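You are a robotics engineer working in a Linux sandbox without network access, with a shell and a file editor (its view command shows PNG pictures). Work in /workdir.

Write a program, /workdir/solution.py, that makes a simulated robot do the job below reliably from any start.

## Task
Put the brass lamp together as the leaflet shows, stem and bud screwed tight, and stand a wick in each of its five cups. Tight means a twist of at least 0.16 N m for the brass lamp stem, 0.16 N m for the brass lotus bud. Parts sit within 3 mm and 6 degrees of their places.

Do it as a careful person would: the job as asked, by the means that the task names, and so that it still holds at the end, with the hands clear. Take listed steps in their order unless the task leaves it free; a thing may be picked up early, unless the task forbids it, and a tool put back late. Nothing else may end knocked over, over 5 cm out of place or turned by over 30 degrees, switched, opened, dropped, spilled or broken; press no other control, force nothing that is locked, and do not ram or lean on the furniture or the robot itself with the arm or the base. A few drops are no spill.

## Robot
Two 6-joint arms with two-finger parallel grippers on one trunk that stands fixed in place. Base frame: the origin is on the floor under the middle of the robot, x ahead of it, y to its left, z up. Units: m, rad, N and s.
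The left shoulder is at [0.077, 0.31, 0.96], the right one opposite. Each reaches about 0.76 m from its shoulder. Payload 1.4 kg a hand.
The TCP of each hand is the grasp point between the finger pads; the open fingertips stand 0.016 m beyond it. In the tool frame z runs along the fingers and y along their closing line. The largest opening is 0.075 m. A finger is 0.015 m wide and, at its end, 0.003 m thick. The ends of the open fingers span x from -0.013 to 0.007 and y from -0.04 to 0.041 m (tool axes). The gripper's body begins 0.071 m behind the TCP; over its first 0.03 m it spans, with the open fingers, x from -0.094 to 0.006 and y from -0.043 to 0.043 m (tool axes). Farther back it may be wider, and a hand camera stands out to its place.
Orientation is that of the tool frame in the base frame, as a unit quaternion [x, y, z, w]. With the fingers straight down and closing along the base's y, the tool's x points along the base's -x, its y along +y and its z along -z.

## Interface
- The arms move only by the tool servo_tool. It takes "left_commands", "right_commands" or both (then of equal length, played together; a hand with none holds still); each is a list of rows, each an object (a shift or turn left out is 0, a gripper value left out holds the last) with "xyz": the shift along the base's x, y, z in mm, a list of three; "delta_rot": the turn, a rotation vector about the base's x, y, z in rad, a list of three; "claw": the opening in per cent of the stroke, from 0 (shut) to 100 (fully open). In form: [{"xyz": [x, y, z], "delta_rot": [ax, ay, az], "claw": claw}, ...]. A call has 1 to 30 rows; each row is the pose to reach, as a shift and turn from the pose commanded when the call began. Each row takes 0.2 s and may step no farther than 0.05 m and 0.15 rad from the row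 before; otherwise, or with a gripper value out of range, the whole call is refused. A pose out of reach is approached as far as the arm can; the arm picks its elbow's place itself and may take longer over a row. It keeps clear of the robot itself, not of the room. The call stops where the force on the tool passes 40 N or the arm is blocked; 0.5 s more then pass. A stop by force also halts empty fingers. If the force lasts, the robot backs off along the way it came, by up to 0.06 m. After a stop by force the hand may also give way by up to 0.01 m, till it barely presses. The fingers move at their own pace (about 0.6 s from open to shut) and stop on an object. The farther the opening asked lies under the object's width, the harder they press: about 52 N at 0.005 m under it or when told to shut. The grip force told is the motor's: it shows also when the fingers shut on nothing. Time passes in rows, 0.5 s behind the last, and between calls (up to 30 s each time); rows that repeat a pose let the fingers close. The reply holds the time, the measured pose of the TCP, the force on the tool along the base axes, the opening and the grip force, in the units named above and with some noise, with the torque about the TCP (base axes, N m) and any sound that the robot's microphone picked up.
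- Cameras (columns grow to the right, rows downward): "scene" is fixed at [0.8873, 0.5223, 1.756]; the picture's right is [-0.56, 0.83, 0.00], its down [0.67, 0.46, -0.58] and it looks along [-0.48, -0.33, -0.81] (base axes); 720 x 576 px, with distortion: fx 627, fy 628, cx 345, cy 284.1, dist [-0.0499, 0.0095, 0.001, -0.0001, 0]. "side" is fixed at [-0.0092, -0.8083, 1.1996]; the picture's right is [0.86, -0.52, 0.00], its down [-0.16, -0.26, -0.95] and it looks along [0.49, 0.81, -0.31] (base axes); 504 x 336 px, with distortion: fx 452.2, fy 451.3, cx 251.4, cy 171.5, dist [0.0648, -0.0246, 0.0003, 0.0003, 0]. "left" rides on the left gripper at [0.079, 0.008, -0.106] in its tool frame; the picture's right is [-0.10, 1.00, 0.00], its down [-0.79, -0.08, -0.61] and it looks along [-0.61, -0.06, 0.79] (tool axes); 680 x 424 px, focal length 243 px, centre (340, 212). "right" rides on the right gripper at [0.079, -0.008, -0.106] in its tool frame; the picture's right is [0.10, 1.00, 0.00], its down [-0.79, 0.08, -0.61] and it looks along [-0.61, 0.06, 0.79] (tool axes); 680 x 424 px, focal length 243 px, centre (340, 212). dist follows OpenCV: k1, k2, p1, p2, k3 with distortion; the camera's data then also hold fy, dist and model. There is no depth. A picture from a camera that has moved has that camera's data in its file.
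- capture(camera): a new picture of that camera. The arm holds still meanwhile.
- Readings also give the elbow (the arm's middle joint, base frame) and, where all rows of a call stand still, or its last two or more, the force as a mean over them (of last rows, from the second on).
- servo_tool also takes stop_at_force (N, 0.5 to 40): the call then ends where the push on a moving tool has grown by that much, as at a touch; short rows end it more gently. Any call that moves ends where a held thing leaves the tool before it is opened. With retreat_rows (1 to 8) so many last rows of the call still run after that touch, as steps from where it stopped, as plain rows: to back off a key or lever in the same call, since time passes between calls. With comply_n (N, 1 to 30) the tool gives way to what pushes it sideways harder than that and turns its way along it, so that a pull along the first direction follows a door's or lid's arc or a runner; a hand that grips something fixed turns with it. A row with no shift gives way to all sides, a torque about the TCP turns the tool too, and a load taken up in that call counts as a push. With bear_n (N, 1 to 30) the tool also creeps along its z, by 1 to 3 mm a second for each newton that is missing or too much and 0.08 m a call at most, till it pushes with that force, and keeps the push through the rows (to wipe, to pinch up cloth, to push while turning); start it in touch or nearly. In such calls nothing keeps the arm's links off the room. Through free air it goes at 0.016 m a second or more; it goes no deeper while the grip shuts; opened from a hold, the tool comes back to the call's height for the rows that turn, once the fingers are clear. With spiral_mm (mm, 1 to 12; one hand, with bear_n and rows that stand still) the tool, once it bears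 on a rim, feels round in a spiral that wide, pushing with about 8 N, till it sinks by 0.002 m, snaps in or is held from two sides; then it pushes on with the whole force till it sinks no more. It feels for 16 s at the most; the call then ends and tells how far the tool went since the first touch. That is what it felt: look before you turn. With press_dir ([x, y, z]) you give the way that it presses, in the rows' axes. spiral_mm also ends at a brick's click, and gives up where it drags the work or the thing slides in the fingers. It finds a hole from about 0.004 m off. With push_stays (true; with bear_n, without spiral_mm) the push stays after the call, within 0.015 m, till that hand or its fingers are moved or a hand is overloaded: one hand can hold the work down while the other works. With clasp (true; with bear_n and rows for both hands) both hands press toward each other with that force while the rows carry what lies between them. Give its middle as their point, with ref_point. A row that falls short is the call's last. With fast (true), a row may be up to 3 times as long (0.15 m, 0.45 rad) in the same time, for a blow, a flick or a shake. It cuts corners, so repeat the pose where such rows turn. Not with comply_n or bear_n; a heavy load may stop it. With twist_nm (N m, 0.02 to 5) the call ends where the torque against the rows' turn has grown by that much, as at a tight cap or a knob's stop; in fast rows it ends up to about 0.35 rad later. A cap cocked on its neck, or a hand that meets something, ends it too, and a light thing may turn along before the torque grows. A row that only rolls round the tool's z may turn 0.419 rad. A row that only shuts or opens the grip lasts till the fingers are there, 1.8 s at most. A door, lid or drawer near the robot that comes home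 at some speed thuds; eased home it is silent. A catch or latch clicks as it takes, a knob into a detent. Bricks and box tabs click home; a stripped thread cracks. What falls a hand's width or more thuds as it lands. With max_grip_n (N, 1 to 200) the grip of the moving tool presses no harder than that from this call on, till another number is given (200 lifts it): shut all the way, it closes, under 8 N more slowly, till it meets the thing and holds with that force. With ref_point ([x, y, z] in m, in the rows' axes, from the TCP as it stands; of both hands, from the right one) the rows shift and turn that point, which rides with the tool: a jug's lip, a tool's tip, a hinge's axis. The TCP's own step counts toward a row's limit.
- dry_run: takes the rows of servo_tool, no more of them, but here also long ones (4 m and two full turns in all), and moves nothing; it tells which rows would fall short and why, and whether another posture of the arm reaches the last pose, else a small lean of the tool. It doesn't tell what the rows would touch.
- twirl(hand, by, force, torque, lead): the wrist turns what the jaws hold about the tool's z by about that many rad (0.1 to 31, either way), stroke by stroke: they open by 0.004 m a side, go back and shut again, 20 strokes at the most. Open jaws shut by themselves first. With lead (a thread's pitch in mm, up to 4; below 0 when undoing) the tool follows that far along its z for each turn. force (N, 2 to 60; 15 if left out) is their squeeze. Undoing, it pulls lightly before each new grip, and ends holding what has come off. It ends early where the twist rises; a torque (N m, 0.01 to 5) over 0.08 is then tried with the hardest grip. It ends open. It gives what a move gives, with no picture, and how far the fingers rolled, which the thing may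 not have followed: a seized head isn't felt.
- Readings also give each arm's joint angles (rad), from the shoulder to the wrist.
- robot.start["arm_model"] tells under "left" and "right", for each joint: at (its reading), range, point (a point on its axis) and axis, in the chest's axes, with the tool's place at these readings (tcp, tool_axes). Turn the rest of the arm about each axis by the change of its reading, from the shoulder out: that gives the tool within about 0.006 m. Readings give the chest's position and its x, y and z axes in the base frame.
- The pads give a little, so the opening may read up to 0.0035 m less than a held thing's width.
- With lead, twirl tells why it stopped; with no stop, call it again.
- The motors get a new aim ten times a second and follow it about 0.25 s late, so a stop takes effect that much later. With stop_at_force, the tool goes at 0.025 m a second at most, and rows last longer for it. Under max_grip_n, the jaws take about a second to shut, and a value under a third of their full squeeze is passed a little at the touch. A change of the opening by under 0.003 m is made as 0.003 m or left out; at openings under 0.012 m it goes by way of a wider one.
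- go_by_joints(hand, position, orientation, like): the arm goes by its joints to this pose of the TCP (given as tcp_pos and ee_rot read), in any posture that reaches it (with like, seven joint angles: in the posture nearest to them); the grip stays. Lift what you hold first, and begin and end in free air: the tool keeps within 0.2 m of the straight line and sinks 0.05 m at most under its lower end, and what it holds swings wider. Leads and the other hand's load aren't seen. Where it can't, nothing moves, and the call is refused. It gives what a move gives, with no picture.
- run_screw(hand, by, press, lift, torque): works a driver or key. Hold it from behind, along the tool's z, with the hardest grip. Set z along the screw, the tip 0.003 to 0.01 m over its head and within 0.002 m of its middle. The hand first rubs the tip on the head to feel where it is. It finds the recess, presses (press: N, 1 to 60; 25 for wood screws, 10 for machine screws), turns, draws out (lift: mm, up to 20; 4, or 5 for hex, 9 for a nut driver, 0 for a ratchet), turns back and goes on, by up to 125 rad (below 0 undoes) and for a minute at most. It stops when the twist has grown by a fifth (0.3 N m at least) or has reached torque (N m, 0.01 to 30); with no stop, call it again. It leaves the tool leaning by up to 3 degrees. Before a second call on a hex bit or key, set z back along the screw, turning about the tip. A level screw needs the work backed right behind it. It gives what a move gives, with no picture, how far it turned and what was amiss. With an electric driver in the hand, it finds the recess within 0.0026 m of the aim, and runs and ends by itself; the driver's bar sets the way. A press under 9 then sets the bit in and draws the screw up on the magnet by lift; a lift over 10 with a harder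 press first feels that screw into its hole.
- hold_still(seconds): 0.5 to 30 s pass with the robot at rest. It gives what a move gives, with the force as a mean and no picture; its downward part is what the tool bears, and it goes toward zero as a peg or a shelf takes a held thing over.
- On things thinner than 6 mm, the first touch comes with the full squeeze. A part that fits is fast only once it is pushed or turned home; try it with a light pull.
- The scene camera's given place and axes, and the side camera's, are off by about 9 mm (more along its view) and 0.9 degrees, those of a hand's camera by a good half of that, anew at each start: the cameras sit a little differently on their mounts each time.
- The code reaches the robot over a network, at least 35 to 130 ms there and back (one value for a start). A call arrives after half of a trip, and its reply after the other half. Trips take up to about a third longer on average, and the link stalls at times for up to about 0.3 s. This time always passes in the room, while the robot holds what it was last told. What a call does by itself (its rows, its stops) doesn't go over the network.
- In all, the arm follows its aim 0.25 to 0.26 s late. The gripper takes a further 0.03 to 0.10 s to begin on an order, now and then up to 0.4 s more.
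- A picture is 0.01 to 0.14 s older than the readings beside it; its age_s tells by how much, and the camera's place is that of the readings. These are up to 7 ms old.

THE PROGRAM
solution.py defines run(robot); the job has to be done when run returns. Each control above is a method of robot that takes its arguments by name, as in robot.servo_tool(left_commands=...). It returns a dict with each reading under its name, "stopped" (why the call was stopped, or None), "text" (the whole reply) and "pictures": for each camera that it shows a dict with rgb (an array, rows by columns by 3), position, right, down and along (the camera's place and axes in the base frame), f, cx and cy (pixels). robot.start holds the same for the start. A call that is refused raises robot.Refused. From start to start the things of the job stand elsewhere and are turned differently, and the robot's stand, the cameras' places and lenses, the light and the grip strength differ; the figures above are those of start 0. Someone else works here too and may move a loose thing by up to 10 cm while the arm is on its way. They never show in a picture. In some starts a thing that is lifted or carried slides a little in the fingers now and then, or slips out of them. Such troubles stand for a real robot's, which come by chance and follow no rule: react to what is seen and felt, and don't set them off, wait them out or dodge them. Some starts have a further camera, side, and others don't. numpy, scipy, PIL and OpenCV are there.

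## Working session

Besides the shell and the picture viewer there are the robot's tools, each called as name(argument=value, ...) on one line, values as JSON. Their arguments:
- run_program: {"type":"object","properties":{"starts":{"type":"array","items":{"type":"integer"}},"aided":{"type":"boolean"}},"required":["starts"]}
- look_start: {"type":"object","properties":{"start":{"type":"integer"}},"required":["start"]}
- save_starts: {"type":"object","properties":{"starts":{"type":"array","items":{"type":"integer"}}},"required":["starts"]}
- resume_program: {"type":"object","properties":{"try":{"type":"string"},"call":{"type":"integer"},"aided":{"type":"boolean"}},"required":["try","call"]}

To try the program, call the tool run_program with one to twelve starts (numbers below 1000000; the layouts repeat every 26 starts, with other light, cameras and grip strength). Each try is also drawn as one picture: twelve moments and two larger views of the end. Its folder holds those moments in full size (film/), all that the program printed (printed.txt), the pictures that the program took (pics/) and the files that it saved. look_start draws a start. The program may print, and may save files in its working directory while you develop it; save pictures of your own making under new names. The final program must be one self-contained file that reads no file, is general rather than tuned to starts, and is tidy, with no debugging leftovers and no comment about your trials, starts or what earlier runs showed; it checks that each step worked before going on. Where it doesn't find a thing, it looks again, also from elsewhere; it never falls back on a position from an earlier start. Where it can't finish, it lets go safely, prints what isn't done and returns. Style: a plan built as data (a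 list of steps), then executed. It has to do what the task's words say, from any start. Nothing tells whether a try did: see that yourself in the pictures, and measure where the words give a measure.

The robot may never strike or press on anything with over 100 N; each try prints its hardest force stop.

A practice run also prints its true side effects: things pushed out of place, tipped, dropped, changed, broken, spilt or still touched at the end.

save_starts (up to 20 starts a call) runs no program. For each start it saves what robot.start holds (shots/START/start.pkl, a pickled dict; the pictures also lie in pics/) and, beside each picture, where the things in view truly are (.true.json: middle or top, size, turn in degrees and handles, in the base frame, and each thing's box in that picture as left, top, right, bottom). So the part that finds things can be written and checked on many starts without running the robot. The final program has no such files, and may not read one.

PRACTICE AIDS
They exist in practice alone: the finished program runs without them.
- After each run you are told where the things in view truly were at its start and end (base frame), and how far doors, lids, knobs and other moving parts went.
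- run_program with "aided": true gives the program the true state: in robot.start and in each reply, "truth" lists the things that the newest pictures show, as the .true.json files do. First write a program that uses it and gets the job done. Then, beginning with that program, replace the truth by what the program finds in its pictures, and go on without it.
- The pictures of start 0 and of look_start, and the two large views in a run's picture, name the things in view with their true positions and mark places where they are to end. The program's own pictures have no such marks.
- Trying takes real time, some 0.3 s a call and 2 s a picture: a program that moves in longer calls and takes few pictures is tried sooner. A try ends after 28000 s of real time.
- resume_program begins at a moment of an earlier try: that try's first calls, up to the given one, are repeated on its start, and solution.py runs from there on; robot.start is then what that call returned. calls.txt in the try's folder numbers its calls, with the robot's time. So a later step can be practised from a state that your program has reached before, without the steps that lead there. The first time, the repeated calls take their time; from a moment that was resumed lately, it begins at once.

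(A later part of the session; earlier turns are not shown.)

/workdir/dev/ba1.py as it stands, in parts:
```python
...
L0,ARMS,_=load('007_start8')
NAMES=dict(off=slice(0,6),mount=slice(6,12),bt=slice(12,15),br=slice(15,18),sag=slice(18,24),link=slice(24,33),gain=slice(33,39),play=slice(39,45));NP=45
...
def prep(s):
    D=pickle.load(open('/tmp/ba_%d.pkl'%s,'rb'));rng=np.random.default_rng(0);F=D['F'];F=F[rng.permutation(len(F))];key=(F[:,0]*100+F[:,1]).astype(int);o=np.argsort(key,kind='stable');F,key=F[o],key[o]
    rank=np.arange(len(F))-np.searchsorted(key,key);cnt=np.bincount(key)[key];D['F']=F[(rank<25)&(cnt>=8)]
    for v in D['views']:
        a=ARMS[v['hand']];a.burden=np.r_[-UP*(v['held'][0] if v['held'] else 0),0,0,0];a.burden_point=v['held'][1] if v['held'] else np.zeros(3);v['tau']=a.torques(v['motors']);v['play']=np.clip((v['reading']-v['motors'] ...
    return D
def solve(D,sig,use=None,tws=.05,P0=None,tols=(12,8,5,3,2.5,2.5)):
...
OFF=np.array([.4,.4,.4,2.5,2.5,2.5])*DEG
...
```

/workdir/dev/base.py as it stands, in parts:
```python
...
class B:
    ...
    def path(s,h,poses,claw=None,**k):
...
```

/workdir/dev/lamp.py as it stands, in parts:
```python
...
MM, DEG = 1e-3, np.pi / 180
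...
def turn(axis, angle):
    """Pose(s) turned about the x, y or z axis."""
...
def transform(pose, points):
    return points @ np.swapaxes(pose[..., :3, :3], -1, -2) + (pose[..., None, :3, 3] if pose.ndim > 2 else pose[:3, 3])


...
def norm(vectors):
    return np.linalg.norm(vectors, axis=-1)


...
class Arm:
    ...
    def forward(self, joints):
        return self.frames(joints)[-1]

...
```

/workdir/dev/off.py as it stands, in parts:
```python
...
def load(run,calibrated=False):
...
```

```bash
cd /workdir/dev && cat off.py && export OMP_NUM_THREADS=1 OPENBLAS_NUM_THREADS=1 && cat > /tmp/i1.py <<'EOF'
import sys;sys.path.insert(0,'/workdir/dev')
from ba1 import *
np.set_printoptions(precision=2,suppress=True,linewidth=220)
for nm in 'CE':
  print(nm)
  for s in S:
    D=pickle.load(open('/tmp/ba_%d.pkl'%s,'rb'));r=pickle.load(open(f'/tmp/ba_{s}_{nm}.pkl','rb'));P=r['P'];sd=np.sqrt(np.diag(r['cov'])).reshape(2,NP)
    pred=[]
    for k,h in enumerate(('left','right')):
        a=ARMS[h];q=D['home'][h];a.burden=np.zeros(6)
        pred.append(-(a.forward(q+P[k,:6])[:3,3]-a.forward(q)[:3,3])*1e3)
    for k,h in enumerate(('left','right')):
        print('%2d %s'%(s,h[0]),'off',P[k,:6]/DEG,'bt',P[k,12:15]*1e3,'pred',pred[k],'br',P[k,15:17]/DEG,*(['link',P[k,24:33]*1e3] if nm=='E' else []))
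    print('   diff bt',(P[0,12:15]-P[1,12:15])*1e3,'diff pred',pred[0]-pred[1],'tw rms',r['TW'].std(0)/DEG)
EOF
python /tmp/i1.py
```

```text
# offline helpers: rebuild arms and views from a run's log
import sys,pickle,glob,json,time
sys.path.insert(0,'/workdir/dev')
import lamp
from lamp import *
np.set_printoptions(precision=3,suppress=True,linewidth=200)
class Fake:
    def __init__(s,start): s.start=start
def load(run,calibrated=False):
    L=pickle.load(open(f'/workdir/runs/{run}/log.pkl','rb'))
    st=dict(L['start']);st['pictures']=L['cams']
    rob=Fake(st);arms={h:Arm(rob,h) for h in('left','right')}
    V=[]
    for i,d in enumerate(L['views']):
        a=arms[d['hand']]
        v=View(a,dict(d['pic'],rgb=cv2.imdecode(d['png'],1)));v.reading=d['reading'];v.width=d['width'];v.id=i;v.call=d['call'];V.append(v)
        if calibrated: a.offset=d['offset'].copy();a.mount=d['mount'].copy()
    return L,arms,V
def save(name,rgb): cv2.imwrite(f'/workdir/v/{name}.png',np.ascontiguousarray(rgb[...,::-1] if rgb.ndim==3 else rgb))
def tile(ims,cols):
    h=max(i.shape[0] for i in ims);w=max(i.shape[1] for i in ims)
    ims=[cv2.copyMakeBorder(i if i.ndim==3 else np.dstack([i]*3),0,h-i.shape[0]+2,0,w-i.shape[1]+2,0) for i in ims]
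    while len(ims)%cols: ims.append(np.zeros_like(ims[0]))
    return np.vstack([np.hstack(ims[i:i+cols]) for i in range(0,len(ims),cols)])
def truth(n):
    out=[];on=False
    for l in open('/workdir/layouts.txt'):
        if l.startswith('=='): on=int(l.split()[1])==n%26
        elif on:
            nm=l[3:26].strip();c=eval(l[l.index('('):l.index(')')+1]);r=l[l.index(')')+1:]
            r=r[r.index(']')+1:].split() if ']' in r else ['0','0']
            out.append((nm,np.array(c),float(r[0]),float(r[1])))
    return out
import os
RUNS=['006_start4','006_start6']+sorted(os.path.basename(r) for r in glob.glob('/workdir/runs/007*'))
def num(run): return int(run.split('start')[1])
def loadc(run):
    L,arms,V=load(run);c=pickle.load(open(f'/workdir/dev/cal_{run}.pkl','rb'))
    for h,a in arms.items(): a.offset,a.mount=c[0][h]
    for v,t in zip(V,c[1]): v.tweak=t
    for v in V: v.update()
    return L,arms,V
SH={s.name:s for s in(FOOT,DISH,STEM,RING,BUD,WICK)}
def true_parts(n):
    out=[]
    for nm,c,yaw,tilt in truth(n):
        for k,s in SH.items():
            if k in nm and 'switch' not in nm:
                out.append(Part(s,shift(*c)@turn('z',yaw*DEG)@turn('x',tilt*DEG)@shift(*-s.middle)))
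    return out
def draw(part,v,others=(),size=220,pad=1.25):
    pts,px,out,wo,_=visible_outline(part,v,others);c=v.project(part.middle)
    R=max(abs(v.project(transform(part.pose,part.shape.skin))-c).max()*pad,8);s=size/2/R
    im=cv2.warpAffine(v.rgb,np.array([[s,0,size/2-s*c[0]],[0,s,size/2-s*c[1]]]),(size,size),flags=cv2.INTER_CUBIC)
    for p in px: cv2.circle(im,tuple(np.int32(((p-c)*s+size/2)*16)),14,(0,0,255),-1,cv2.LINE_AA,4)
    cv2.putText(im,'%d %.2f'%(getattr(v,'id',0),part.match),(2,12),0,.4,(255,0,0));return im
def hz():
    src=open('/workdir/dev/harness.py').read();src=src[src.index('_POINTS={}'):];g=vars(lamp);g['Spy']=Fake;g['pickle']=pickle;exec(src,g);return g['freeze'],g['thaw']
def loadr(run,state):
    L=pickle.load(open(f'/workdir/runs/{run}/log.pkl','rb'));S=hz()[1](open(state,'rb').read(),None);arms=S[0];V=[]
    for i,d in enumerate(L['views']):
        a=arms[d['hand']];v=View(a,dict(d['pic'],rgb=cv2.imdecode(d['png'],1)));v.reading=d['reading'];v.width=d['width'];v.id=i;v.call=d['call'];v.update();V.append(v)
    return L,S,V
def crop(v,c,R,size=300):
    c=v.project(c);s=size/2/R
    return cv2.warpAffine(v.rgb,np.array([[s,0,size/2-s*c[0]],[0,s,size/2-s*c[1]]]),(size,size),flags=cv2.INTER_CUBIC)
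def axial(part,v,rmax,z0,z1,s=6,over=True):
    "picture resampled on the plane through the part's axis that faces the camera; profile drawn on the right half"
    e=transform(inverse(part.pose),v.eye);b=np.arctan2(e[1],e[0])+np.pi/2
    r,z=np.meshgrid(np.arange(-rmax,rmax,1/s),np.arange(z1,z0,-1/s))
    px=v.project(transform(part.pose,np.dstack([r*np.cos(b),r*np.sin(b),z]).reshape(-1,3)*MM)).reshape(r.shape+(2,))
    im=cv2.remap(v.rgb,px.astype(np.float32),None,cv2.INTER_CUBIC)
    pts=part.shape.outline(e,.5*MM)[0];n=np.array([e[0],e[1],0]);q=(e+(pts-e)*((e@n)/((e-pts)@n))[:,None])/MM
    for x,y in zip(q[:,0]*np.cos(b)+q[:,1]*np.sin(b),q[:,2]):
        if over: cv2.circle(im,(int((x+rmax)*s*16),int((z1-y)*s*16)),9,(0,0,255),-1,cv2.LINE_AA,4)
    for y in range(int(np.ceil(z0/10)*10),int(z1),10): cv2.putText(im,'-%d'%y,(0,int((z1-y)*s)+4),0,.35,(255,255,255))
    return im
def loadj(run,state=None,step=None):
    "log, job (state after step), views"
    d=f'/workdir/runs/{run}';L=pickle.load(open(d+'/log.pkl','rb'))
    f=state or glob.glob(f'{d}/state_s{step}_*.pkl')[0];job=hz()[1](open(f,'rb').read(),None)[1];arms={a.name:a for a in job.arms};V=[]
    for i,e in enumerate(L['views']):
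        a=arms[e['hand']];h=a.held;a.held=e['held'] and Part(SH[e['held'][0]],e['held'][1])
        v=View(a,dict(e['pic'],rgb=cv2.imdecode(e['png'],1)));a.held=h;v.reading=e['reading'];v.width=e['width'];v.id=i;v.call=e['call'];v.update();V.append(v)
        v.truth=L['calls'][e['call']-1][2].get('truth')
    return L,job,V
def drawm(part,v,others=(),size=300,pad=1.25,reach=2):
    "outline coloured by whether an edge was found: green hit, red miss"
    pts,px,out,wo,_=visible_outline(part,v,others);c=v.project(part.middle)
    R=min(max(abs(v.project(part.skin)-c).max()*pad,8),300);s=size/2/R
    im=cv2.warpAffine(v.rgb,np.array([[s,0,size/2-s*c[0]],[0,s,size/2-s*c[1]]]),(size,size),flags=cv2.INTER_CUBIC if s>1 else cv2.INTER_AREA)
    if len(pts):
        miss,plain=find_edges(v,px,out,reach,part.shape.brass);h=np.minimum(plain/.04,1)*np.clip(2-abs(miss)/.7,0,1)
        for p,k,w in zip(px,h,wo): cv2.circle(im,tuple(np.int32(((p-c)*s+size/2)*16)),16 if w>.5 else 8,(0,160,0) if k>.5 else (255,0,255),-1,cv2.LINE_AA,4)
        cv2.putText(im,'%d %.2f n%d'%(v.id,h@wo/wo.sum(),wo.sum()),(2,12),0,.45,(0,0,255))
    return im
def whole_of(job,shapes=None):
    ps=[p for p in job.lamp.values() if p.shape is not RING and(shapes is None or p.shape in shapes)]
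    return Part(Shape("lamp",[(p.shape.bodies[0][0],shift(z=job.height_of(p.shape))) for p in ps],core=(0,0)),job.lamp[FOOT].pose)
def scatter(x,y,c=None,title='',ylim=None,xlim=None,size=(330,190)):
    w,h=size;im=np.full((h,w,3),255,np.uint8);x,y=np.asarray(x,float),np.asarray(y,float);xl=xlim or(x.min(),x.max()+1e-9);yl=ylim or(y.min(),y.max()+1e-9)
    X=lambda v:int(28+(v-xl[0])/(xl[1]-xl[0])*(w-34));Y=lambda v:int(h-14-(v-yl[0])/(yl[1]-yl[0])*(h-26))
    for v in np.linspace(*yl,5): cv2.line(im,(28,Y(v)),(w,Y(v)),(220,220,220));cv2.putText(im,'%.3g'%v,(0,Y(v)+3),0,.32,(0,0,0))
    for v in np.linspace(*xl,4): cv2.putText(im,'%.3g'%v,(X(v)-14,h-2),0,.32,(0,0,0))
    P=[(220,0,0),(0,0,220),(0,150,0),(200,120,0),(160,0,160),(0,160,160)]
    for k,(a,b) in enumerate(zip(x,y)): cv2.circle(im,(X(a),Y(np.clip(b,*yl))),1,P[int(c[k])%6] if c is not None else P[0],-1)
    cv2.putText(im,title,(34,9),0,.36,(0,0,0));return im
C
 0 l off [-0.11  0.07  0.15 -1.31  0.3  -1.86] bt [9.17 7.8  0.83] pred [-4.12 -1.3   1.54] br [-0.03 -0.13]
 0 r off [ 0.16 -0.32  0.23 -1.08 -0.93 -1.52] bt [9.38 9.08 0.32] pred [-1.69  4.84 -0.37] br [0.1  0.21]
   diff bt [-0.21 -1.29  0.52] diff pred [-2.43 -6.14  1.91] tw rms [0.03 0.03 0.02 0.02 0.03 0.03]
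 1 l off [-0.05  0.11  0.38 -0.57 -1.31 -0.14] bt [-1.15  0.28 -0.26] pred [1.22 4.04 1.83] br [ 0.18 -0.37]
 1 r off [ 0.04 -0.15  0.    1.76 -1.62  0.73] bt [ 1.15 -0.25 -0.62] pred [ 8.71  0.23 -2.49] br [ 0.07 -0.16]
   diff bt [-2.3   0.53  0.36] diff pred [-7.49  3.81  4.32] tw rms [0.07 0.03 0.03 0.02 0.05 0.03]
 2 l off [ 0.09 -0.15 -0.05  0.63  0.37  1.48] bt [-0.22  1.09 -2.28] pred [ 1.16 -3.78 -1.22] br [0.1  0.01]
 2 r off [-0.09 -0.34  0.05  0.76  0.87  3.59] bt [ 0.94 -0.54  0.89] pred [ 1.63 -6.53 -1.31] br [-0.1   0.19]
   diff bt [-1.17  1.62 -3.18] diff pred [-0.47  2.74  0.09] tw rms [0.05 0.03 0.03 0.02 0.04 0.02]
 3 l off [-0.15 -0.3   0.24  2.11  1.16 -0.44] bt [13.46 -1.69 -1.19] pred [ 5.01 -8.7  -1.31] br [0.22 0.07]
 3 r off [ 0.3   0.13  0.06 -4.17 -1.35 -0.52] bt [-13.46   1.77   2.12] pred [-17.46   2.59   3.42] br [ 0.31 -0.1 ]
   diff bt [26.92 -3.46 -3.31] diff pred [ 22.47 -11.3   -4.73] tw rms [0.05 0.03 0.03 0.03 0.04 0.03]
 4 l off [-0.32  0.56 -0.47  1.28  1.56  3.28] bt [ 2.57  0.49 -1.29] pred [ 0.46 -6.93  0.78] br [ 0.21 -0.34]
 4 r off [ 0.34 -0.08 -0.07  1.   -0.65  2.09] bt [ 3.29  3.28 -1.17] pred [ 3.11 -3.72 -1.46] br [0.09 0.14]
   diff bt [-0.72 -2.79 -0.12] diff pred [-2.66 -3.22  2.23] tw rms [0.04 0.03 0.03 0.02 0.03 0.03]
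 6 l off [-0.11  0.48 -0.1   4.26  0.01 -0.5 ] bt [11.62  5.03 -3.02] pred [14.9  -8.37 -1.11] br [ 0.23 -0.37]
 6 r off [ 0.25  0.48 -0.65  1.77 -1.35 -1.31] bt [-3.74  6.54 -2.54] pred [ 5.15  0.6  -2.26] br [ 0.07 -0.14]
   diff bt [15.36 -1.51 -0.48] diff pred [ 9.75 -8.97  1.15] tw rms [0.04 0.03 0.02 0.02 0.04 0.03]
 7 l off [ 0.11  0.31  0.02 -0.32  0.58  3.56] bt [8.48 5.36 0.11] pred [-2.6  -3.94  1.86] br [-0.05 -0.32]
 7 r off [ 0.01  0.23 -0.4  -2.77  0.08  1.38] bt [-1.24  7.09 -0.03] pred [-11.78   5.54   0.88] br [ 0.11 -0.28]
   diff bt [ 9.72 -1.73  0.14] diff pred [ 9.17 -9.48  0.97] tw rms [0.05 0.02 0.02 0.02 0.03 0.03]
 9 l off [-0.01 -0.21 -0.07 -2.34 -2.13 -2.28] bt [-10.45   3.26   2.16] pred [-2.92 13.14 -1.77] br [0.59 0.22]
 9 r off [-0.15  0.3  -0.81  4.91 -0.56 -2.46] bt [11.12 -2.   -4.34] pred [13.5  -9.17 -5.19] br [-0.18  0.07]
   diff bt [-21.57   5.26   6.5 ] diff pred [-16.42  22.31   3.42] tw rms [0.06 0.07 0.06 0.05 0.04 0.04]
12 l off [-0.04  0.65 -0.58 -4.37  0.82  1.3 ] bt [-7.32  4.84  3.22] pred [-17.9  -12.4    2.17] br [ 0.14 -0.21]
12 r off [-0.02 -0.01  0.49  1.07 -0.6   1.82] bt [16.12  7.88  1.75] pred [ 6.24 -4.19  0.92] br [ 0.12 -0.2 ]
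   diff bt [-23.45  -3.04   1.47] diff pred [-24.14  -8.22   1.25] tw rms [0.05 0.03 0.03 0.02 0.04 0.03]
20 l off [0.01 0.1  0.14 1.01 1.   0.48] bt [10.78 -0.58 -0.25] pred [ 1.58 -5.79  0.88] br [ 0.19 -0.15]
20 r off [ 0.12  0.37  0.   -4.43 -0.19  3.74] bt [-9.61  0.9   1.89] pred [-18.33  -7.03   4.39] br [-0.09 -0.32]
   diff bt [20.39 -1.48 -2.14] diff pred [19.91  1.25 -3.52] tw rms [0.05 0.03 0.03 0.03 0.03 0.03]
E
 0 l off [-0.14  0.14  0.25 -1.29  0.32 -1.85] bt [ 8.02  9.52 -0.03] pred [-3.73 -0.99  2.2 ] br [-0.08 -0.17] link [-0.28  0.34  0.19  0.08 -0.2  -1.04 -0.33  0.34 -0.67]
 0 r off [ 0.25 -0.31  0.13 -0.88 -0.93 -1.43] bt [ 7.63 11.1   1.47] pred [-1.63  4.22 -0.8 ] br [0.04 0.11] link [ 0.84 -0.06 -1.06 -0.77 -0.72 -0.42  0.68 -0.06  0.66]
   diff bt [ 0.39 -1.58 -1.49] diff pred [-2.1  -5.21  3.  ] tw rms [0.03 0.02 0.02 0.02 0.03 0.02]
 1 l off [-0.15  0.09  0.62 -0.62 -1.26 -0.19] bt [-1.25 -0.7  -1.94] pred [2.13 3.96 2.65] br [ 0.15 -0.45] link [-0.67 -0.13  0.03  0.16  0.56 -0.72  0.29 -0.13  0.28]
 1 r off [ 0.08 -0.1   0.01  1.63 -1.55  0.77] bt [ 1.24  0.73 -3.94] pred [ 8.    0.08 -2.09] br [ 0.05 -0.23] link [ 1.19 -0.5  -1.47 -0.79  1.27 -0.38 -2.51 -0.5  -0.92]
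   diff bt [-2.49 -1.43  2.  ] diff pred [-5.87  3.89  4.75] tw rms [0.06 0.03 0.02 0.02 0.04 0.03]
 2 l off [-0.01  0.13  0.23  0.52  0.43  1.46] bt [-0.18 -0.11 -2.79] pred [ 1.9  -3.81  1.4 ] br [ 0.03 -0.03] link [-0.5   0.08 -0.55 -0.53  0.32 -0.98  0.5   0.08 -0.1 ]
 2 r off [-0.03 -0.23  0.03  0.73  0.9   3.67] bt [ 1.41  0.57 -1.77] pred [ 1.14 -6.73 -0.9 ] br [-0.14  0.16] link [-0.06 -0.17 -0.77 -0.23  1.68  0.12 -1.07 -0.17 -0.14]
   diff bt [-1.59 -0.68 -1.02] diff pred [0.77 2.92 2.29] tw rms [0.05 0.03 0.02 0.02 0.03 0.02]
 3 l off [-0.19 -0.26  0.34  2.02  1.26 -0.48] bt [12.68 -2.61 -2.31] pred [ 4.94 -8.64 -0.61] br [ 0.03 -0.06] link [ 0.03  0.1  -1.37  0.2   1.02 -0.87  0.73  0.1   0.41]
 3 r off [ 0.35  0.02  0.17 -4.02 -1.29 -0.53] bt [-12.66   2.68   1.32] pred [-16.34   2.18   3.27] br [ 0.21 -0.12] link [-0.99  0.03 -1.41 -1.05 -0.44 -0.01  0.15  0.03  1.89]
   diff bt [25.33 -5.29 -3.63] diff pred [ 21.28 -10.82  -3.88] tw rms [0.04 0.02 0.02 0.03 0.03 0.03]
 4 l off [-0.31  0.56 -0.15  1.1   1.58  3.33] bt [ 2.7  -1.24 -2.88] pred [ 0.65 -7.3   2.08] br [ 0.11 -0.56] link [-0.37 -0.01 -1.99 -1.46  0.78 -1.78 -0.11 -0.01  0.04]
 4 r off [ 0.32 -0.06 -0.    0.98 -0.61  2.03] bt [ 3.15  5.08 -3.35] pred [ 3.25 -3.84 -1.1 ] br [0.05 0.06] link [-0.75 -0.02 -0.47 -0.55  0.07 -1.62 -0.13 -0.02 -0.52]
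   diff bt [-0.45 -6.32  0.47] diff pred [-2.6  -3.47  3.18] tw rms [0.04 0.02 0.02 0.02 0.02 0.03]
 6 l off [-0.08  0.44  0.18  4.04  0.03 -0.51] bt [11.24  4.12 -3.02] pred [14.96 -8.69 -0.15] br [ 0.16 -0.45] link [ 0.51  0.45 -2.49 -1.83 -0.23 -1.13 -0.19  0.45 -0.85]
 6 r off [ 0.24  0.44 -0.33  1.79 -1.29 -1.41] bt [-5.9   9.7  -4.96] pred [ 6.21 -0.27 -1.2 ] br [ 0.02 -0.26] link [-0.41 -0.13 -0.21 -0.03  0.64 -1.43  0.11 -0.13 -0.46]
   diff bt [17.14 -5.59  1.95] diff pred [ 8.74 -8.42  1.06] tw rms [0.04 0.02 0.02 0.02 0.03 0.03]
 7 l off [ 0.05  0.14  0.08 -0.2   0.62  3.57] bt [ 9.16  5.49 -0.63] pred [-1.68 -4.21  1.27] br [-0.07 -0.38] link [ 0.67  0.08 -0.24  0.78  0.71 -0.88  0.89  0.08 -0.8 ]
 7 r off [ 0.06  0.16 -0.34 -2.54  0.12  1.39] bt [-0.37  7.51 -0.66] pred [-10.89   4.6    0.73] br [ 0.05 -0.33] link [ 1.41  0.01 -0.8  -0.62  1.96 -0.32  2.21  0.01  0.37]
   diff bt [ 9.52 -2.02  0.03] diff pred [ 9.21 -8.8   0.53] tw rms [0.05 0.02 0.02 0.01 0.03 0.03]
 9 l off [-0.16 -0.2  -0.02 -2.35 -1.92 -2.42] bt [-12.14   4.93   5.35] pred [-2.58 13.26 -1.37] br [0.53 0.31] link [-0.14  0.82  1.95  2.14 -2.62 -0.1  -0.15  0.82  0.42]
 9 r off [ 0.01  0.03 -0.48  5.28 -0.51 -2.58] bt [12.56 -3.76  0.49] pred [ 14.85 -11.69  -5.3 ] br [-0.19  0.02] link [ 1.61 -0.59 -1.2   0.35 -0.39  0.95  2.5  -0.59  0.64]
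   diff bt [-24.7    8.69   4.87] diff pred [-17.43  24.95   3.93] tw rms [0.05 0.06 0.06 0.04 0.04 0.03]
12 l off [-0.1   0.42 -0.05 -4.53  0.82  1.33] bt [-8.15  4.3   3.17] pred [-16.56 -11.44   3.36] br [ 0.06 -0.27] link [ 1.05  0.29 -0.73 -0.99 -0.31 -0.92  0.49  0.29 -0.19]
12 r off [-0.01 -0.03  0.37  1.09 -0.59  2.05] bt [16.05  8.16 -0.37] pred [ 5.87 -4.16  0.38] br [ 0.06 -0.24] link [-0.13 -0.05  0.26  0.13  0.07  0.05 -2.45 -0.05  0.16]
   diff bt [-24.2   -3.86   3.54] diff pred [-22.43  -7.27   2.99] tw rms [0.04 0.02 0.02 0.02 0.03 0.03]
20 l off [-0.14  0.14  0.34  0.99  1.02  0.38] bt [ 9.58 -0.75 -1.5 ] pred [ 2.62 -5.72  1.85] br [ 0.15 -0.22] link [ 2.18  0.69 -0.69 -0.52  0.66 -0.82  0.5   0.69 -0.39]
20 r off [ 0.2   0.32  0.1  -4.22 -0.16  3.73] bt [-8.2   1.25  2.03] pred [-16.96  -7.21   4.41] br [-0.13 -0.39] link [-0.04  0.19 -1.32 -0.51 -0.69 -0.83  0.4   0.19  0.36]
   diff bt [17.78 -2.   -3.53] diff pred [19.59  1.49 -2.56] tw rms [0.04 0.02 0.02 0.02 0.03 0.02]
```

```bash
cd /workdir/dev && export OMP_NUM_THREADS=1 OPENBLAS_NUM_THREADS=1 && cat > /tmp/i2.py <<'EOF'
import sys;sys.path.insert(0,'/workdir/dev')
from ba1 import *
np.set_printoptions(precision=2,suppress=True,linewidth=220)
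PP=np.array([pickle.load(open(f'/tmp/ba_{s}_E.pkl','rb'))['P'] for s in S]);SD=np.array([np.sqrt(np.diag(pickle.load(open(f'/tmp/ba_{s}_E.pkl','rb'))['cov'])).reshape(2,NP) for s in S])
for nm,u in(('off',DEG),('br',DEG),('sag',DEG),('link',MM),('gain',.01),('play',DEG),('bt',MM)):
    for k in(0,1):
        x=PP[:,k,NAMES[nm]]/u;print(nm,k,'mean',x.mean(0),'std',x.std(0),'sd',SD[:,k,NAMES[nm]].mean(0)/u)
print('play j1',PP[:,:,39].T/DEG)
print('sag4',PP[:,:,21].T/DEG);print('sag5',PP[:,:,22].T/DEG)
def err(D,ref,r,idx):
    # error at a point 0.13 m ahead of the camera, after aligning on the survey views
    p=np.array([0,0,.13]);a=transform(ref['C'],p[None])[:,0];b=transform(r['C'],p[None])[:,0]
    q=np.array([0,0,.3]);A=np.r_[a[:17],transform(ref['C'],q[None])[:17,0]];B=np.r_[b[:17],transform(r['C'],q[None])[:17,0]]
    ca,cb=A.mean(0),B.mean(0);U,V_=(A-ca)[:,:2],(B-cb)[:,:2];ang=np.arctan2((V_[:,0]*U[:,1]-V_[:,1]*U[:,0]).sum(),(U*V_).sum())
    b=transform(turn('z',ang),b-cb)+np.r_[ca[:2],cb[2]]
    return (b-a)[idx]*1e3
def one2(s):
    D=prep(s);ref=pickle.load(open(f'/tmp/ba_{s}_E.pkl','rb'));n=len(D['views']);o='%2d'%s
    cnt=np.bincount(D['F'][:,:2].astype(int).ravel(),minlength=n);idx=[i for i in range(17,n) if cnt[i]>60]
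    for nm,sig in(('A',dict(off=2*DEG)),('B',dict(off=OFF,bt=(.012,.005,.003))),('C',dict(off=OFF,bt=(.012,.005,.003),br=(.004,.004,1e-7))),('D',dict(off=OFF,bt=(.012,.005,.003),br=(.004,.004,1e-7),sag=np.array([1e-5,.02,.02,.15,.3,1e-5])*DEG,play=.05*DEG))):
        r=solve(D,sig,use=range(17));e=err(D,ref,r,idx);o+='  %s rms %s max %.1f'%(nm,np.sqrt((e**2).mean(0)).round(1),norm(e).max())
    return o+' n=%d'%len(idx)
from multiprocessing import Pool
for o in Pool(2).imap(one2,S): print(o,flush=True)
EOF
python /tmp/i2.py
```

```text
off 0 mean [-0.12  0.16  0.18 -0.03  0.29  0.46] std [0.09 0.25 0.21 2.26 1.05 1.89] sd [0.28 0.21 0.24 0.18 0.07 0.16]
off 1 mean [ 0.15  0.03 -0.03 -0.02 -0.59  0.77] std [0.13 0.22 0.25 2.79 0.7  2.08] sd [0.28 0.2  0.24 0.17 0.05 0.15]
br 0 mean [ 0.11 -0.23  0.  ] std [0.16 0.24 0.  ] sd [0.08 0.09 0.  ]
br 1 mean [ 0.   -0.12  0.  ] std [0.11 0.19 0.  ] sd [0.05 0.07 0.  ]
sag 0 mean [ 0.   -0.   -0.01 -0.05  0.15  0.  ] std [0.   0.02 0.01 0.08 0.37 0.  ] sd [0.   0.03 0.03 0.12 0.32 0.  ]
sag 1 mean [ 0.    0.01 -0.02 -0.1   0.18  0.  ] std [0.   0.01 0.03 0.12 0.38 0.  ] sd [0.   0.03 0.04 0.14 0.37 0.  ]
link 0 mean [ 0.25  0.27 -0.59 -0.2   0.07 -0.92  0.26  0.27 -0.19] std [0.83 0.29 1.17 1.09 1.   0.39 0.4  0.29 0.46] sd [1.29 2.86 1.72 1.79 1.   0.78 0.77 2.86 0.77]
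link 1 mean [ 0.27 -0.13 -0.85 -0.41  0.34 -0.39 -0.01 -0.13  0.2 ] std [0.88 0.23 0.54 0.43 0.94 0.72 1.59 0.23 0.75] sd [1.16 2.84 1.72 1.69 0.96 0.78 0.73 2.84 0.68]
gain 0 mean [-0.12 -0.   -0.08 -0.06 -0.1  -0.07] std [0.19 0.28 0.14 0.16 0.37 0.05] sd [0.14 0.46 0.33 0.33 0.33 0.06]
gain 1 mean [-0.06 -0.    0.08 -0.03 -0.08 -0.15] std [0.1  0.41 0.36 0.33 0.29 0.08] sd [0.09 0.49 0.35 0.32 0.34 0.07]
play 0 mean [-0.01 -0.   -0.   -0.   -0.   -0.  ] std [0.02 0.   0.   0.   0.   0.  ] sd [0.02 0.1  0.1  0.1  0.1  0.1 ]
play 1 mean [-0.01  0.    0.    0.    0.    0.  ] std [0.03 0.   0.   0.   0.   0.  ] sd [0.02 0.1  0.1  0.1  0.1  0.1 ]
bt 0 mean [ 3.17  2.29 -0.66] std [8.06 3.7  2.67] sd [7.52 7.54 1.89]
bt 1 mean [ 1.49  4.3  -0.97] std [8.53 4.53 2.32] sd [7.6  7.66 1.8 ]
play j1 [[ 0.   -0.02 -0.02  0.01  0.   -0.01  0.01 -0.06 -0.01 -0.03]
 [ 0.04 -0.05 -0.01  0.02 -0.   -0.01 -0.04  0.   -0.03 -0.02]]
sag4 [[-0.19 -0.11  0.05 -0.02  0.04  0.03 -0.11  0.02 -0.04 -0.17]
 [ 0.04 -0.12 -0.22 -0.22 -0.09 -0.19 -0.19  0.16 -0.03 -0.17]]
sag5 [[-0.37 -0.19  0.17  0.79 -0.16  0.55  0.31  0.45 -0.29  0.27]
 [-0.39  0.72  0.52  0.11 -0.09 -0.12  0.76 -0.21  0.12  0.39]]
 0  A rms [0.5 0.5 1. ] max 3.6  B rms [0.4 0.5 1.1] max 3.6  C rms [0.3 0.5 1. ] max 3.3  D rms [0.3 0.5 0.8] max 2.1 n=53
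 1  A rms [0.8 1.  0.9] max 3.0  B rms [1.  1.1 1.1] max 3.1  C rms [0.8 1.3 1.2] max 3.1  D rms [0.7 1.1 1.1] max 2.7 n=50
 2  A rms [1.8 1.3 0.8] max 4.5  B rms [0.8 1.2 0.8] max 3.1  C rms [0.8 1.2 0.8] max 3.1  D rms [0.8 0.9 0.7] max 2.6 n=58
 3  A rms [0.7 0.8 1.3] max 3.0  B rms [0.5 0.7 1.1] max 2.2  C rms [0.6 0.8 1.5] max 3.0  D rms [0.6 0.8 1.5] max 2.9 n=56
 4  A rms [1.3 1.3 1.4] max 4.5  B rms [0.7 1.2 1. ] max 3.2  C rms [0.7 1.3 1.3] max 3.7  D rms [0.7 1.2 1.3] max 3.6 n=46
 6  A rms [1.  1.2 0.6] max 2.9  B rms [0.8 1.  0.6] max 2.8  C rms [0.9 1.3 1.1] max 3.5  D rms [1.  1.2 1. ] max 3.2 n=42
 7  A rms [0.9 1.  0.7] max 3.8  B rms [0.7 1.  0.7] max 3.3  C rms [0.7 0.9 1. ] max 2.4  D rms [0.7 1.1 0.8] max 2.6 n=55
 9  A rms [2.  1.7 1.5] max 6.6  B rms [1.6 1.7 1.4] max 6.7  C rms [1.5 1.6 1.5] max 6.5  D rms [1.6 1.7 1.6] max 6.5 n=59
12  A rms [1.5 1.8 1.2] max 4.9  B rms [0.9 1.1 0.8] max 3.4  C rms [0.9 1.  0.7] max 3.5  D rms [0.8 0.9 0.6] max 3.2 n=66
20  A rms [0.4 0.8 0.8] max 2.2  B rms [0.7 0.6 0.9] max 2.0  C rms [0.5 0.6 0.7] max 1.9  D rms [0.5 0.7 0.7] max 2.1 n=58
```

```bash
cd /workdir/dev && export OMP_NUM_THREADS=1 OPENBLAS_NUM_THREADS=1 && sed -e '/^from multiprocessing/,$d' -e '/^PP=/,/^print(.sag4/d' /tmp/i2.py > /tmp/i3.py && cat >> /tmp/i3.py <<'EOF'
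s=9
D=prep(s);ref=pickle.load(open(f'/tmp/ba_{s}_E.pkl','rb'));n=len(D['views'])
cnt=np.bincount(D['F'][:,:2].astype(int).ravel(),minlength=n)
r=solve(D,dict(off=OFF,bt=(.012,.005,.003),br=(.004,.004,1e-7)),use=range(17));e=err(D,ref,r,list(range(n)))
print(r['P'][:,:6]/DEG,r['P'][:,12:18]*1e3,r['cost'],r['prior'])
for i,v in enumerate(D['views']):
    if i<17 or i%2: print(i,v['id'],v['hand'][0],cnt[i],v['reading'],'e',e[i].round(1),'tw',(ref['TW'][i]/DEG).round(2),'H' if v['held'] else '')
EOF
python /tmp/i3.py
```

```text
[[ 0.    0.01 -0.04 -2.41 -2.06 -2.25]
 [-0.14  0.09 -0.35  4.68 -0.59 -2.6 ]] [[-11.22   2.43   2.95   8.14   3.2    0.  ]
 [ 11.22  -2.43  -4.02  -1.24   2.03   0.  ]] 608.449812935407 47.4365275013392
0 0 l 251 [-0.09 -0.55  0.39 -0.43 -0.01  0.01] e [ 1.  -3.2 -3. ] tw [-0.05 -0.01 -0.   -0.   -0.01  0.05] 
1 1 l 313 [-0.28  0.15 -0.18 -0.45  0.03 -0.07] e [-0.1 -2.2 -2.8] tw [ 0.06  0.01  0.    0.    0.01 -0.06] 
2 2 l 256 [-0.65  0.24  0.07 -0.38  0.03 -0.45] e [ 0.5 -1.6 -1.8] tw [ 0.07 -0.01 -0.01 -0.01  0.02 -0.03] 
3 3 l 287 [-0.74  0.46 -0.22 -0.37  0.01  0.96] e [ 0.  -1.2 -1.9] tw [-0.01  0.02  0.03  0.03 -0.01 -0.  ] 
4 4 l 536 [-0.56  0.75 -0.69 -0.32  0.13 -0.44] e [-0.6 -1.2 -2.1] tw [-0.05 -0.01  0.    0.01 -0.02  0.02] 
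5 5 l 344 [-0.78  0.57 -0.46 -0.47 -0.17  0.39] e [-0.1 -0.5 -2.2] tw [ 0.01  0.   -0.01 -0.01  0.01  0.  ] 
6 6 l 304 [-0.82  0.62 -0.42 -0.34 -0.01 -0.92] e [ 0.3 -0.5 -2. ] tw [-0.03 -0.   -0.02 -0.02 -0.01  0.01] 
7 7 r 130 [-0.56  0.08  0.22 -0.58  0.08 -0.25] e [ 0.6  2.8 -2.7] tw [ 0.03  0.02  0.   -0.02 -0.01 -0.04] 
8 8 r 235 [-0.45  0.3   0.31 -0.81  0.15 -0.63] e [-0.   2.9 -1.8] tw [ 0.01 -0.02 -0.04 -0.03  0.05  0.07] 
9 9 r 347 [-0.   -0.54  0.47 -0.52  0.   -0.01] e [ 0.8  1.7 -2.8] tw [-0.11  0.01  0.06  0.07  0.    0.11] 
10 10 r 109 [-0.12  0.25  0.06 -0.4   0.01  1.09] e [-0.1  1.3 -2.6] tw [ 0.02 -0.07 -0.08 -0.05 -0.03 -0.01] 
11 11 r 343 [ 0.06  0.73 -0.63 -0.35 -0.01  0.06] e [-0.7  1.3 -2.3] tw [-0.06 -0.04 -0.05 -0.04 -0.03  0.  ] 
12 12 r 253 [ 0.31  0.35 -0.14 -0.46  0.22 -0.66] e [-0.5  0.7 -2.6] tw [-0.02  0.   -0.   -0.01 -0.01  0.  ] 
13 13 r 229 [ 0.5   0.03  0.35 -0.41 -0.02  0.4 ] e [ 0.6  0.7 -2.4] tw [-0.02  0.01 -0.01 -0.04  0.07  0.03] 
14 14 r 259 [ 0.7   0.41 -0.15 -0.4  -0.01 -0.99] e [-0.4 -0.1 -2.3] tw [ 0.06 -0.06 -0.02  0.01  0.06 -0.02] 
15 15 r 786 [ 0.5   0.7  -0.59 -0.38 -0.11  0.38] e [-0.5  0.1 -2.1] tw [ 0.04 -0.03 -0.03  0.    0.06  0.06] 
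16 16 r 564 [ 0.89  0.68 -0.62 -0.35 -0.02  0.09] e [ 0.1 -0.9 -1.8] tw [ 0.01 -0.04 -0.05 -0.03 -0.04 -0.04] 
17 17 r 388 [ 0.53  0.96 -0.41 -1.21 -0.55  0.83] e [-2.4 -1.  -1. ] tw [ 0.06 -0.06 -0.04 -0.01  0.05 -0.03] 
19 19 r 827 [ 0.42  0.86 -0.33 -1.12 -0.08  0.23] e [-2.  -0.8 -1.4] tw [ 0.05 -0.08 -0.05  0.    0.07 -0.03] 
21 21 r 692 [ 0.66  0.72 -0.09 -1.55 -0.   -0.  ] e [-2.1 -2.3 -1. ] tw [ 0.03  0.02 -0.   -0.02  0.02  0.04] H
23 23 r 671 [ 0.75  0.84 -0.42 -1.05  0.02  0.06] e [-1.3 -1.2  0. ] tw [-0.04  0.04  0.01  0.   -0.01  0.02] 
25 25 r 106 [-0.31  0.46  0.46 -1.71  0.85 -0.95] e [-2.4  2.1 -2.1] tw [-0.01 -0.05 -0.05 -0.04  0.02 -0.01] 
27 27 r 270 [-0.01  0.29  0.43 -1.57 -0.06  0.11] e [-2.3  1.8 -1.7] tw [ 0.01  0.03  0.03  0.01 -0.04 -0.04] 
29 29 r 933 [ 0.7   0.53 -0.05 -1.34  0.1  -0.59] e [-2.2 -2.7 -3.1] tw [ 0.04 -0.05 -0.04 -0.05  0.05  0.03] H
31 31 r 981 [ 0.75  0.51 -0.06 -1.33  0.01  0.06] e [-1.4 -2.4 -0.9] tw [ 0.03  0.08  0.05  0.02  0.   -0.01] 
33 33 r 425 [ 0.72  0.54  0.75 -2.62 -0.13  0.1 ] e [-1.4 -1.1 -0.8] tw [ 0.   -0.03 -0.01 -0.01  0.01 -0.04] 
35 35 r 423 [ 0.48  0.52  0.54 -2.21  0.44 -0.22] e [-2.  -1.2 -1.2] tw [-0.   -0.03 -0.03 -0.   -0.03  0.01] 
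37 37 r 598 [ 0.93  0.44  0.61 -2.22 -0.39  0.37] e [-1.4 -1.7  0.1] tw [-0.03  0.04  0.06  0.04 -0.01  0.02] 
39 39 r 740 [ 0.8   0.85 -0.71 -0.63 -0.14  0.25] e [ 0.2 -1.6  0.1] tw [ 0.06  0.09  0.04 -0.    0.07  0.02] 
41 41 r 635 [ 0.56  0.88 -0.76 -0.66  0.67 -0.84] e [-0.4 -1.8 -1.5] tw [ 0.04  0.   -0.02 -0.04 -0.   -0.01] 
43 43 r 724 [ 0.62  0.98 -0.77 -0.76  0.65 -0.77] e [-0.4 -1.7 -0.9] tw [ 0.01 -0.01 -0.01 -0.    0.    0.02] 
45 45 r 714 [ 0.78  0.47  0.2  -1.48 -0.05  0.08] e [-1.3 -1.7 -0.3] tw [-0.01  0.03  0.05  0.03  0.03  0.02] 
47 47 r 738 [ 0.87  1.   -0.84 -0.72 -0.62  0.89] e [-1.2 -1.  -0.6] tw [-0.02  0.    0.01  0.01 -0.02  0.  ] 
49 49 r 919 [ 0.5   1.06 -0.93 -0.58  0.43 -0.1 ] e [ 0.4 -0.3 -0.5] tw [-0.04 -0.01  0.08  0.09  0.1  -0.02] 
51 51 r 486 [ 0.82  0.5   0.89 -2.78 -0.14  0.29] e [-0.8 -1.1 -0.5] tw [-0.01  0.    0.    0.   -0.01  0.03] 
53 53 r 702 [ 0.56  0.89 -0.77 -0.65  0.67 -0.84] e [-2.5  0.7 -1.4] tw [-0.27  0.01 -0.01 -0.04 -0.1   0.04] 
55 55 r 709 [ 0.62  0.96 -0.76 -0.78  0.65 -0.77] e [-1.1 -1.9 -2.3] tw [-0.01 -0.08 -0.09 -0.07 -0.02  0.  ] 
57 57 r 688 [ 0.88  0.63 -0.11 -1.19 -0.42  0.14] e [-1.6 -1.2 -0.1] tw [-0.03  0.06  0.03  0.01  0.02  0.  ] 
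59 59 r 643 [ 0.87  0.99 -0.82 -0.73 -0.62  0.89] e [-1.2 -1.4 -1.1] tw [-0.   -0.03 -0.01  0.01  0.01  0.02] 
61 61 r 842 [ 0.76  0.53  0.15 -1.52 -0.04  0.11] e [-1.3 -2.  -0.3] tw [0.02 0.04 0.03 0.01 0.02 0.01] 
63 63 r 626 [ 0.56  0.88 -0.76 -0.65  0.68 -0.85] e [-0.5 -1.7 -1.9] tw [ 0.02 -0.03 -0.03 -0.02  0.01 -0.03] 
65 65 r 715 [ 0.62  0.98 -0.78 -0.75  0.65 -0.78] e [ 0.2 -1.9 -0.3] tw [ 0.06  0.04  0.03  0.02  0.04 -0.02] 
67 67 r 763 [ 0.89  0.81 -0.57 -0.75 -0.43  0.3 ] e [-1.  -1.2 -0.1] tw [-0.01  0.08  0.02 -0.02  0.02 -0.03] 
69 69 r 688 [ 0.87  1.03 -0.89 -0.7  -0.62  0.89] e [-1.2 -1.9 -2.1] tw [ 0.03 -0.09 -0.08 -0.05  0.02 -0.  ] 
71 71 r 761 [ 0.42  0.99 -0.76 -0.71  0.66 -0.01] e [-0.1 -1.2 -1. ] tw [ 0.02 -0.    0.   -0.   -0.01 -0.03] 
73 73 r 683 [ 0.56  0.9  -0.79 -0.64  0.68 -0.84] e [-0.5 -1.4 -1.3] tw [-0.    0.    0.   -0.01 -0.01 -0.02] 
75 75 r 728 [ 0.62  0.98 -0.79 -0.77  0.65 -0.78] e [-0.6 -1.9 -2. ] tw [ 0.01 -0.08 -0.05 -0.02  0.01  0.  ] 
```

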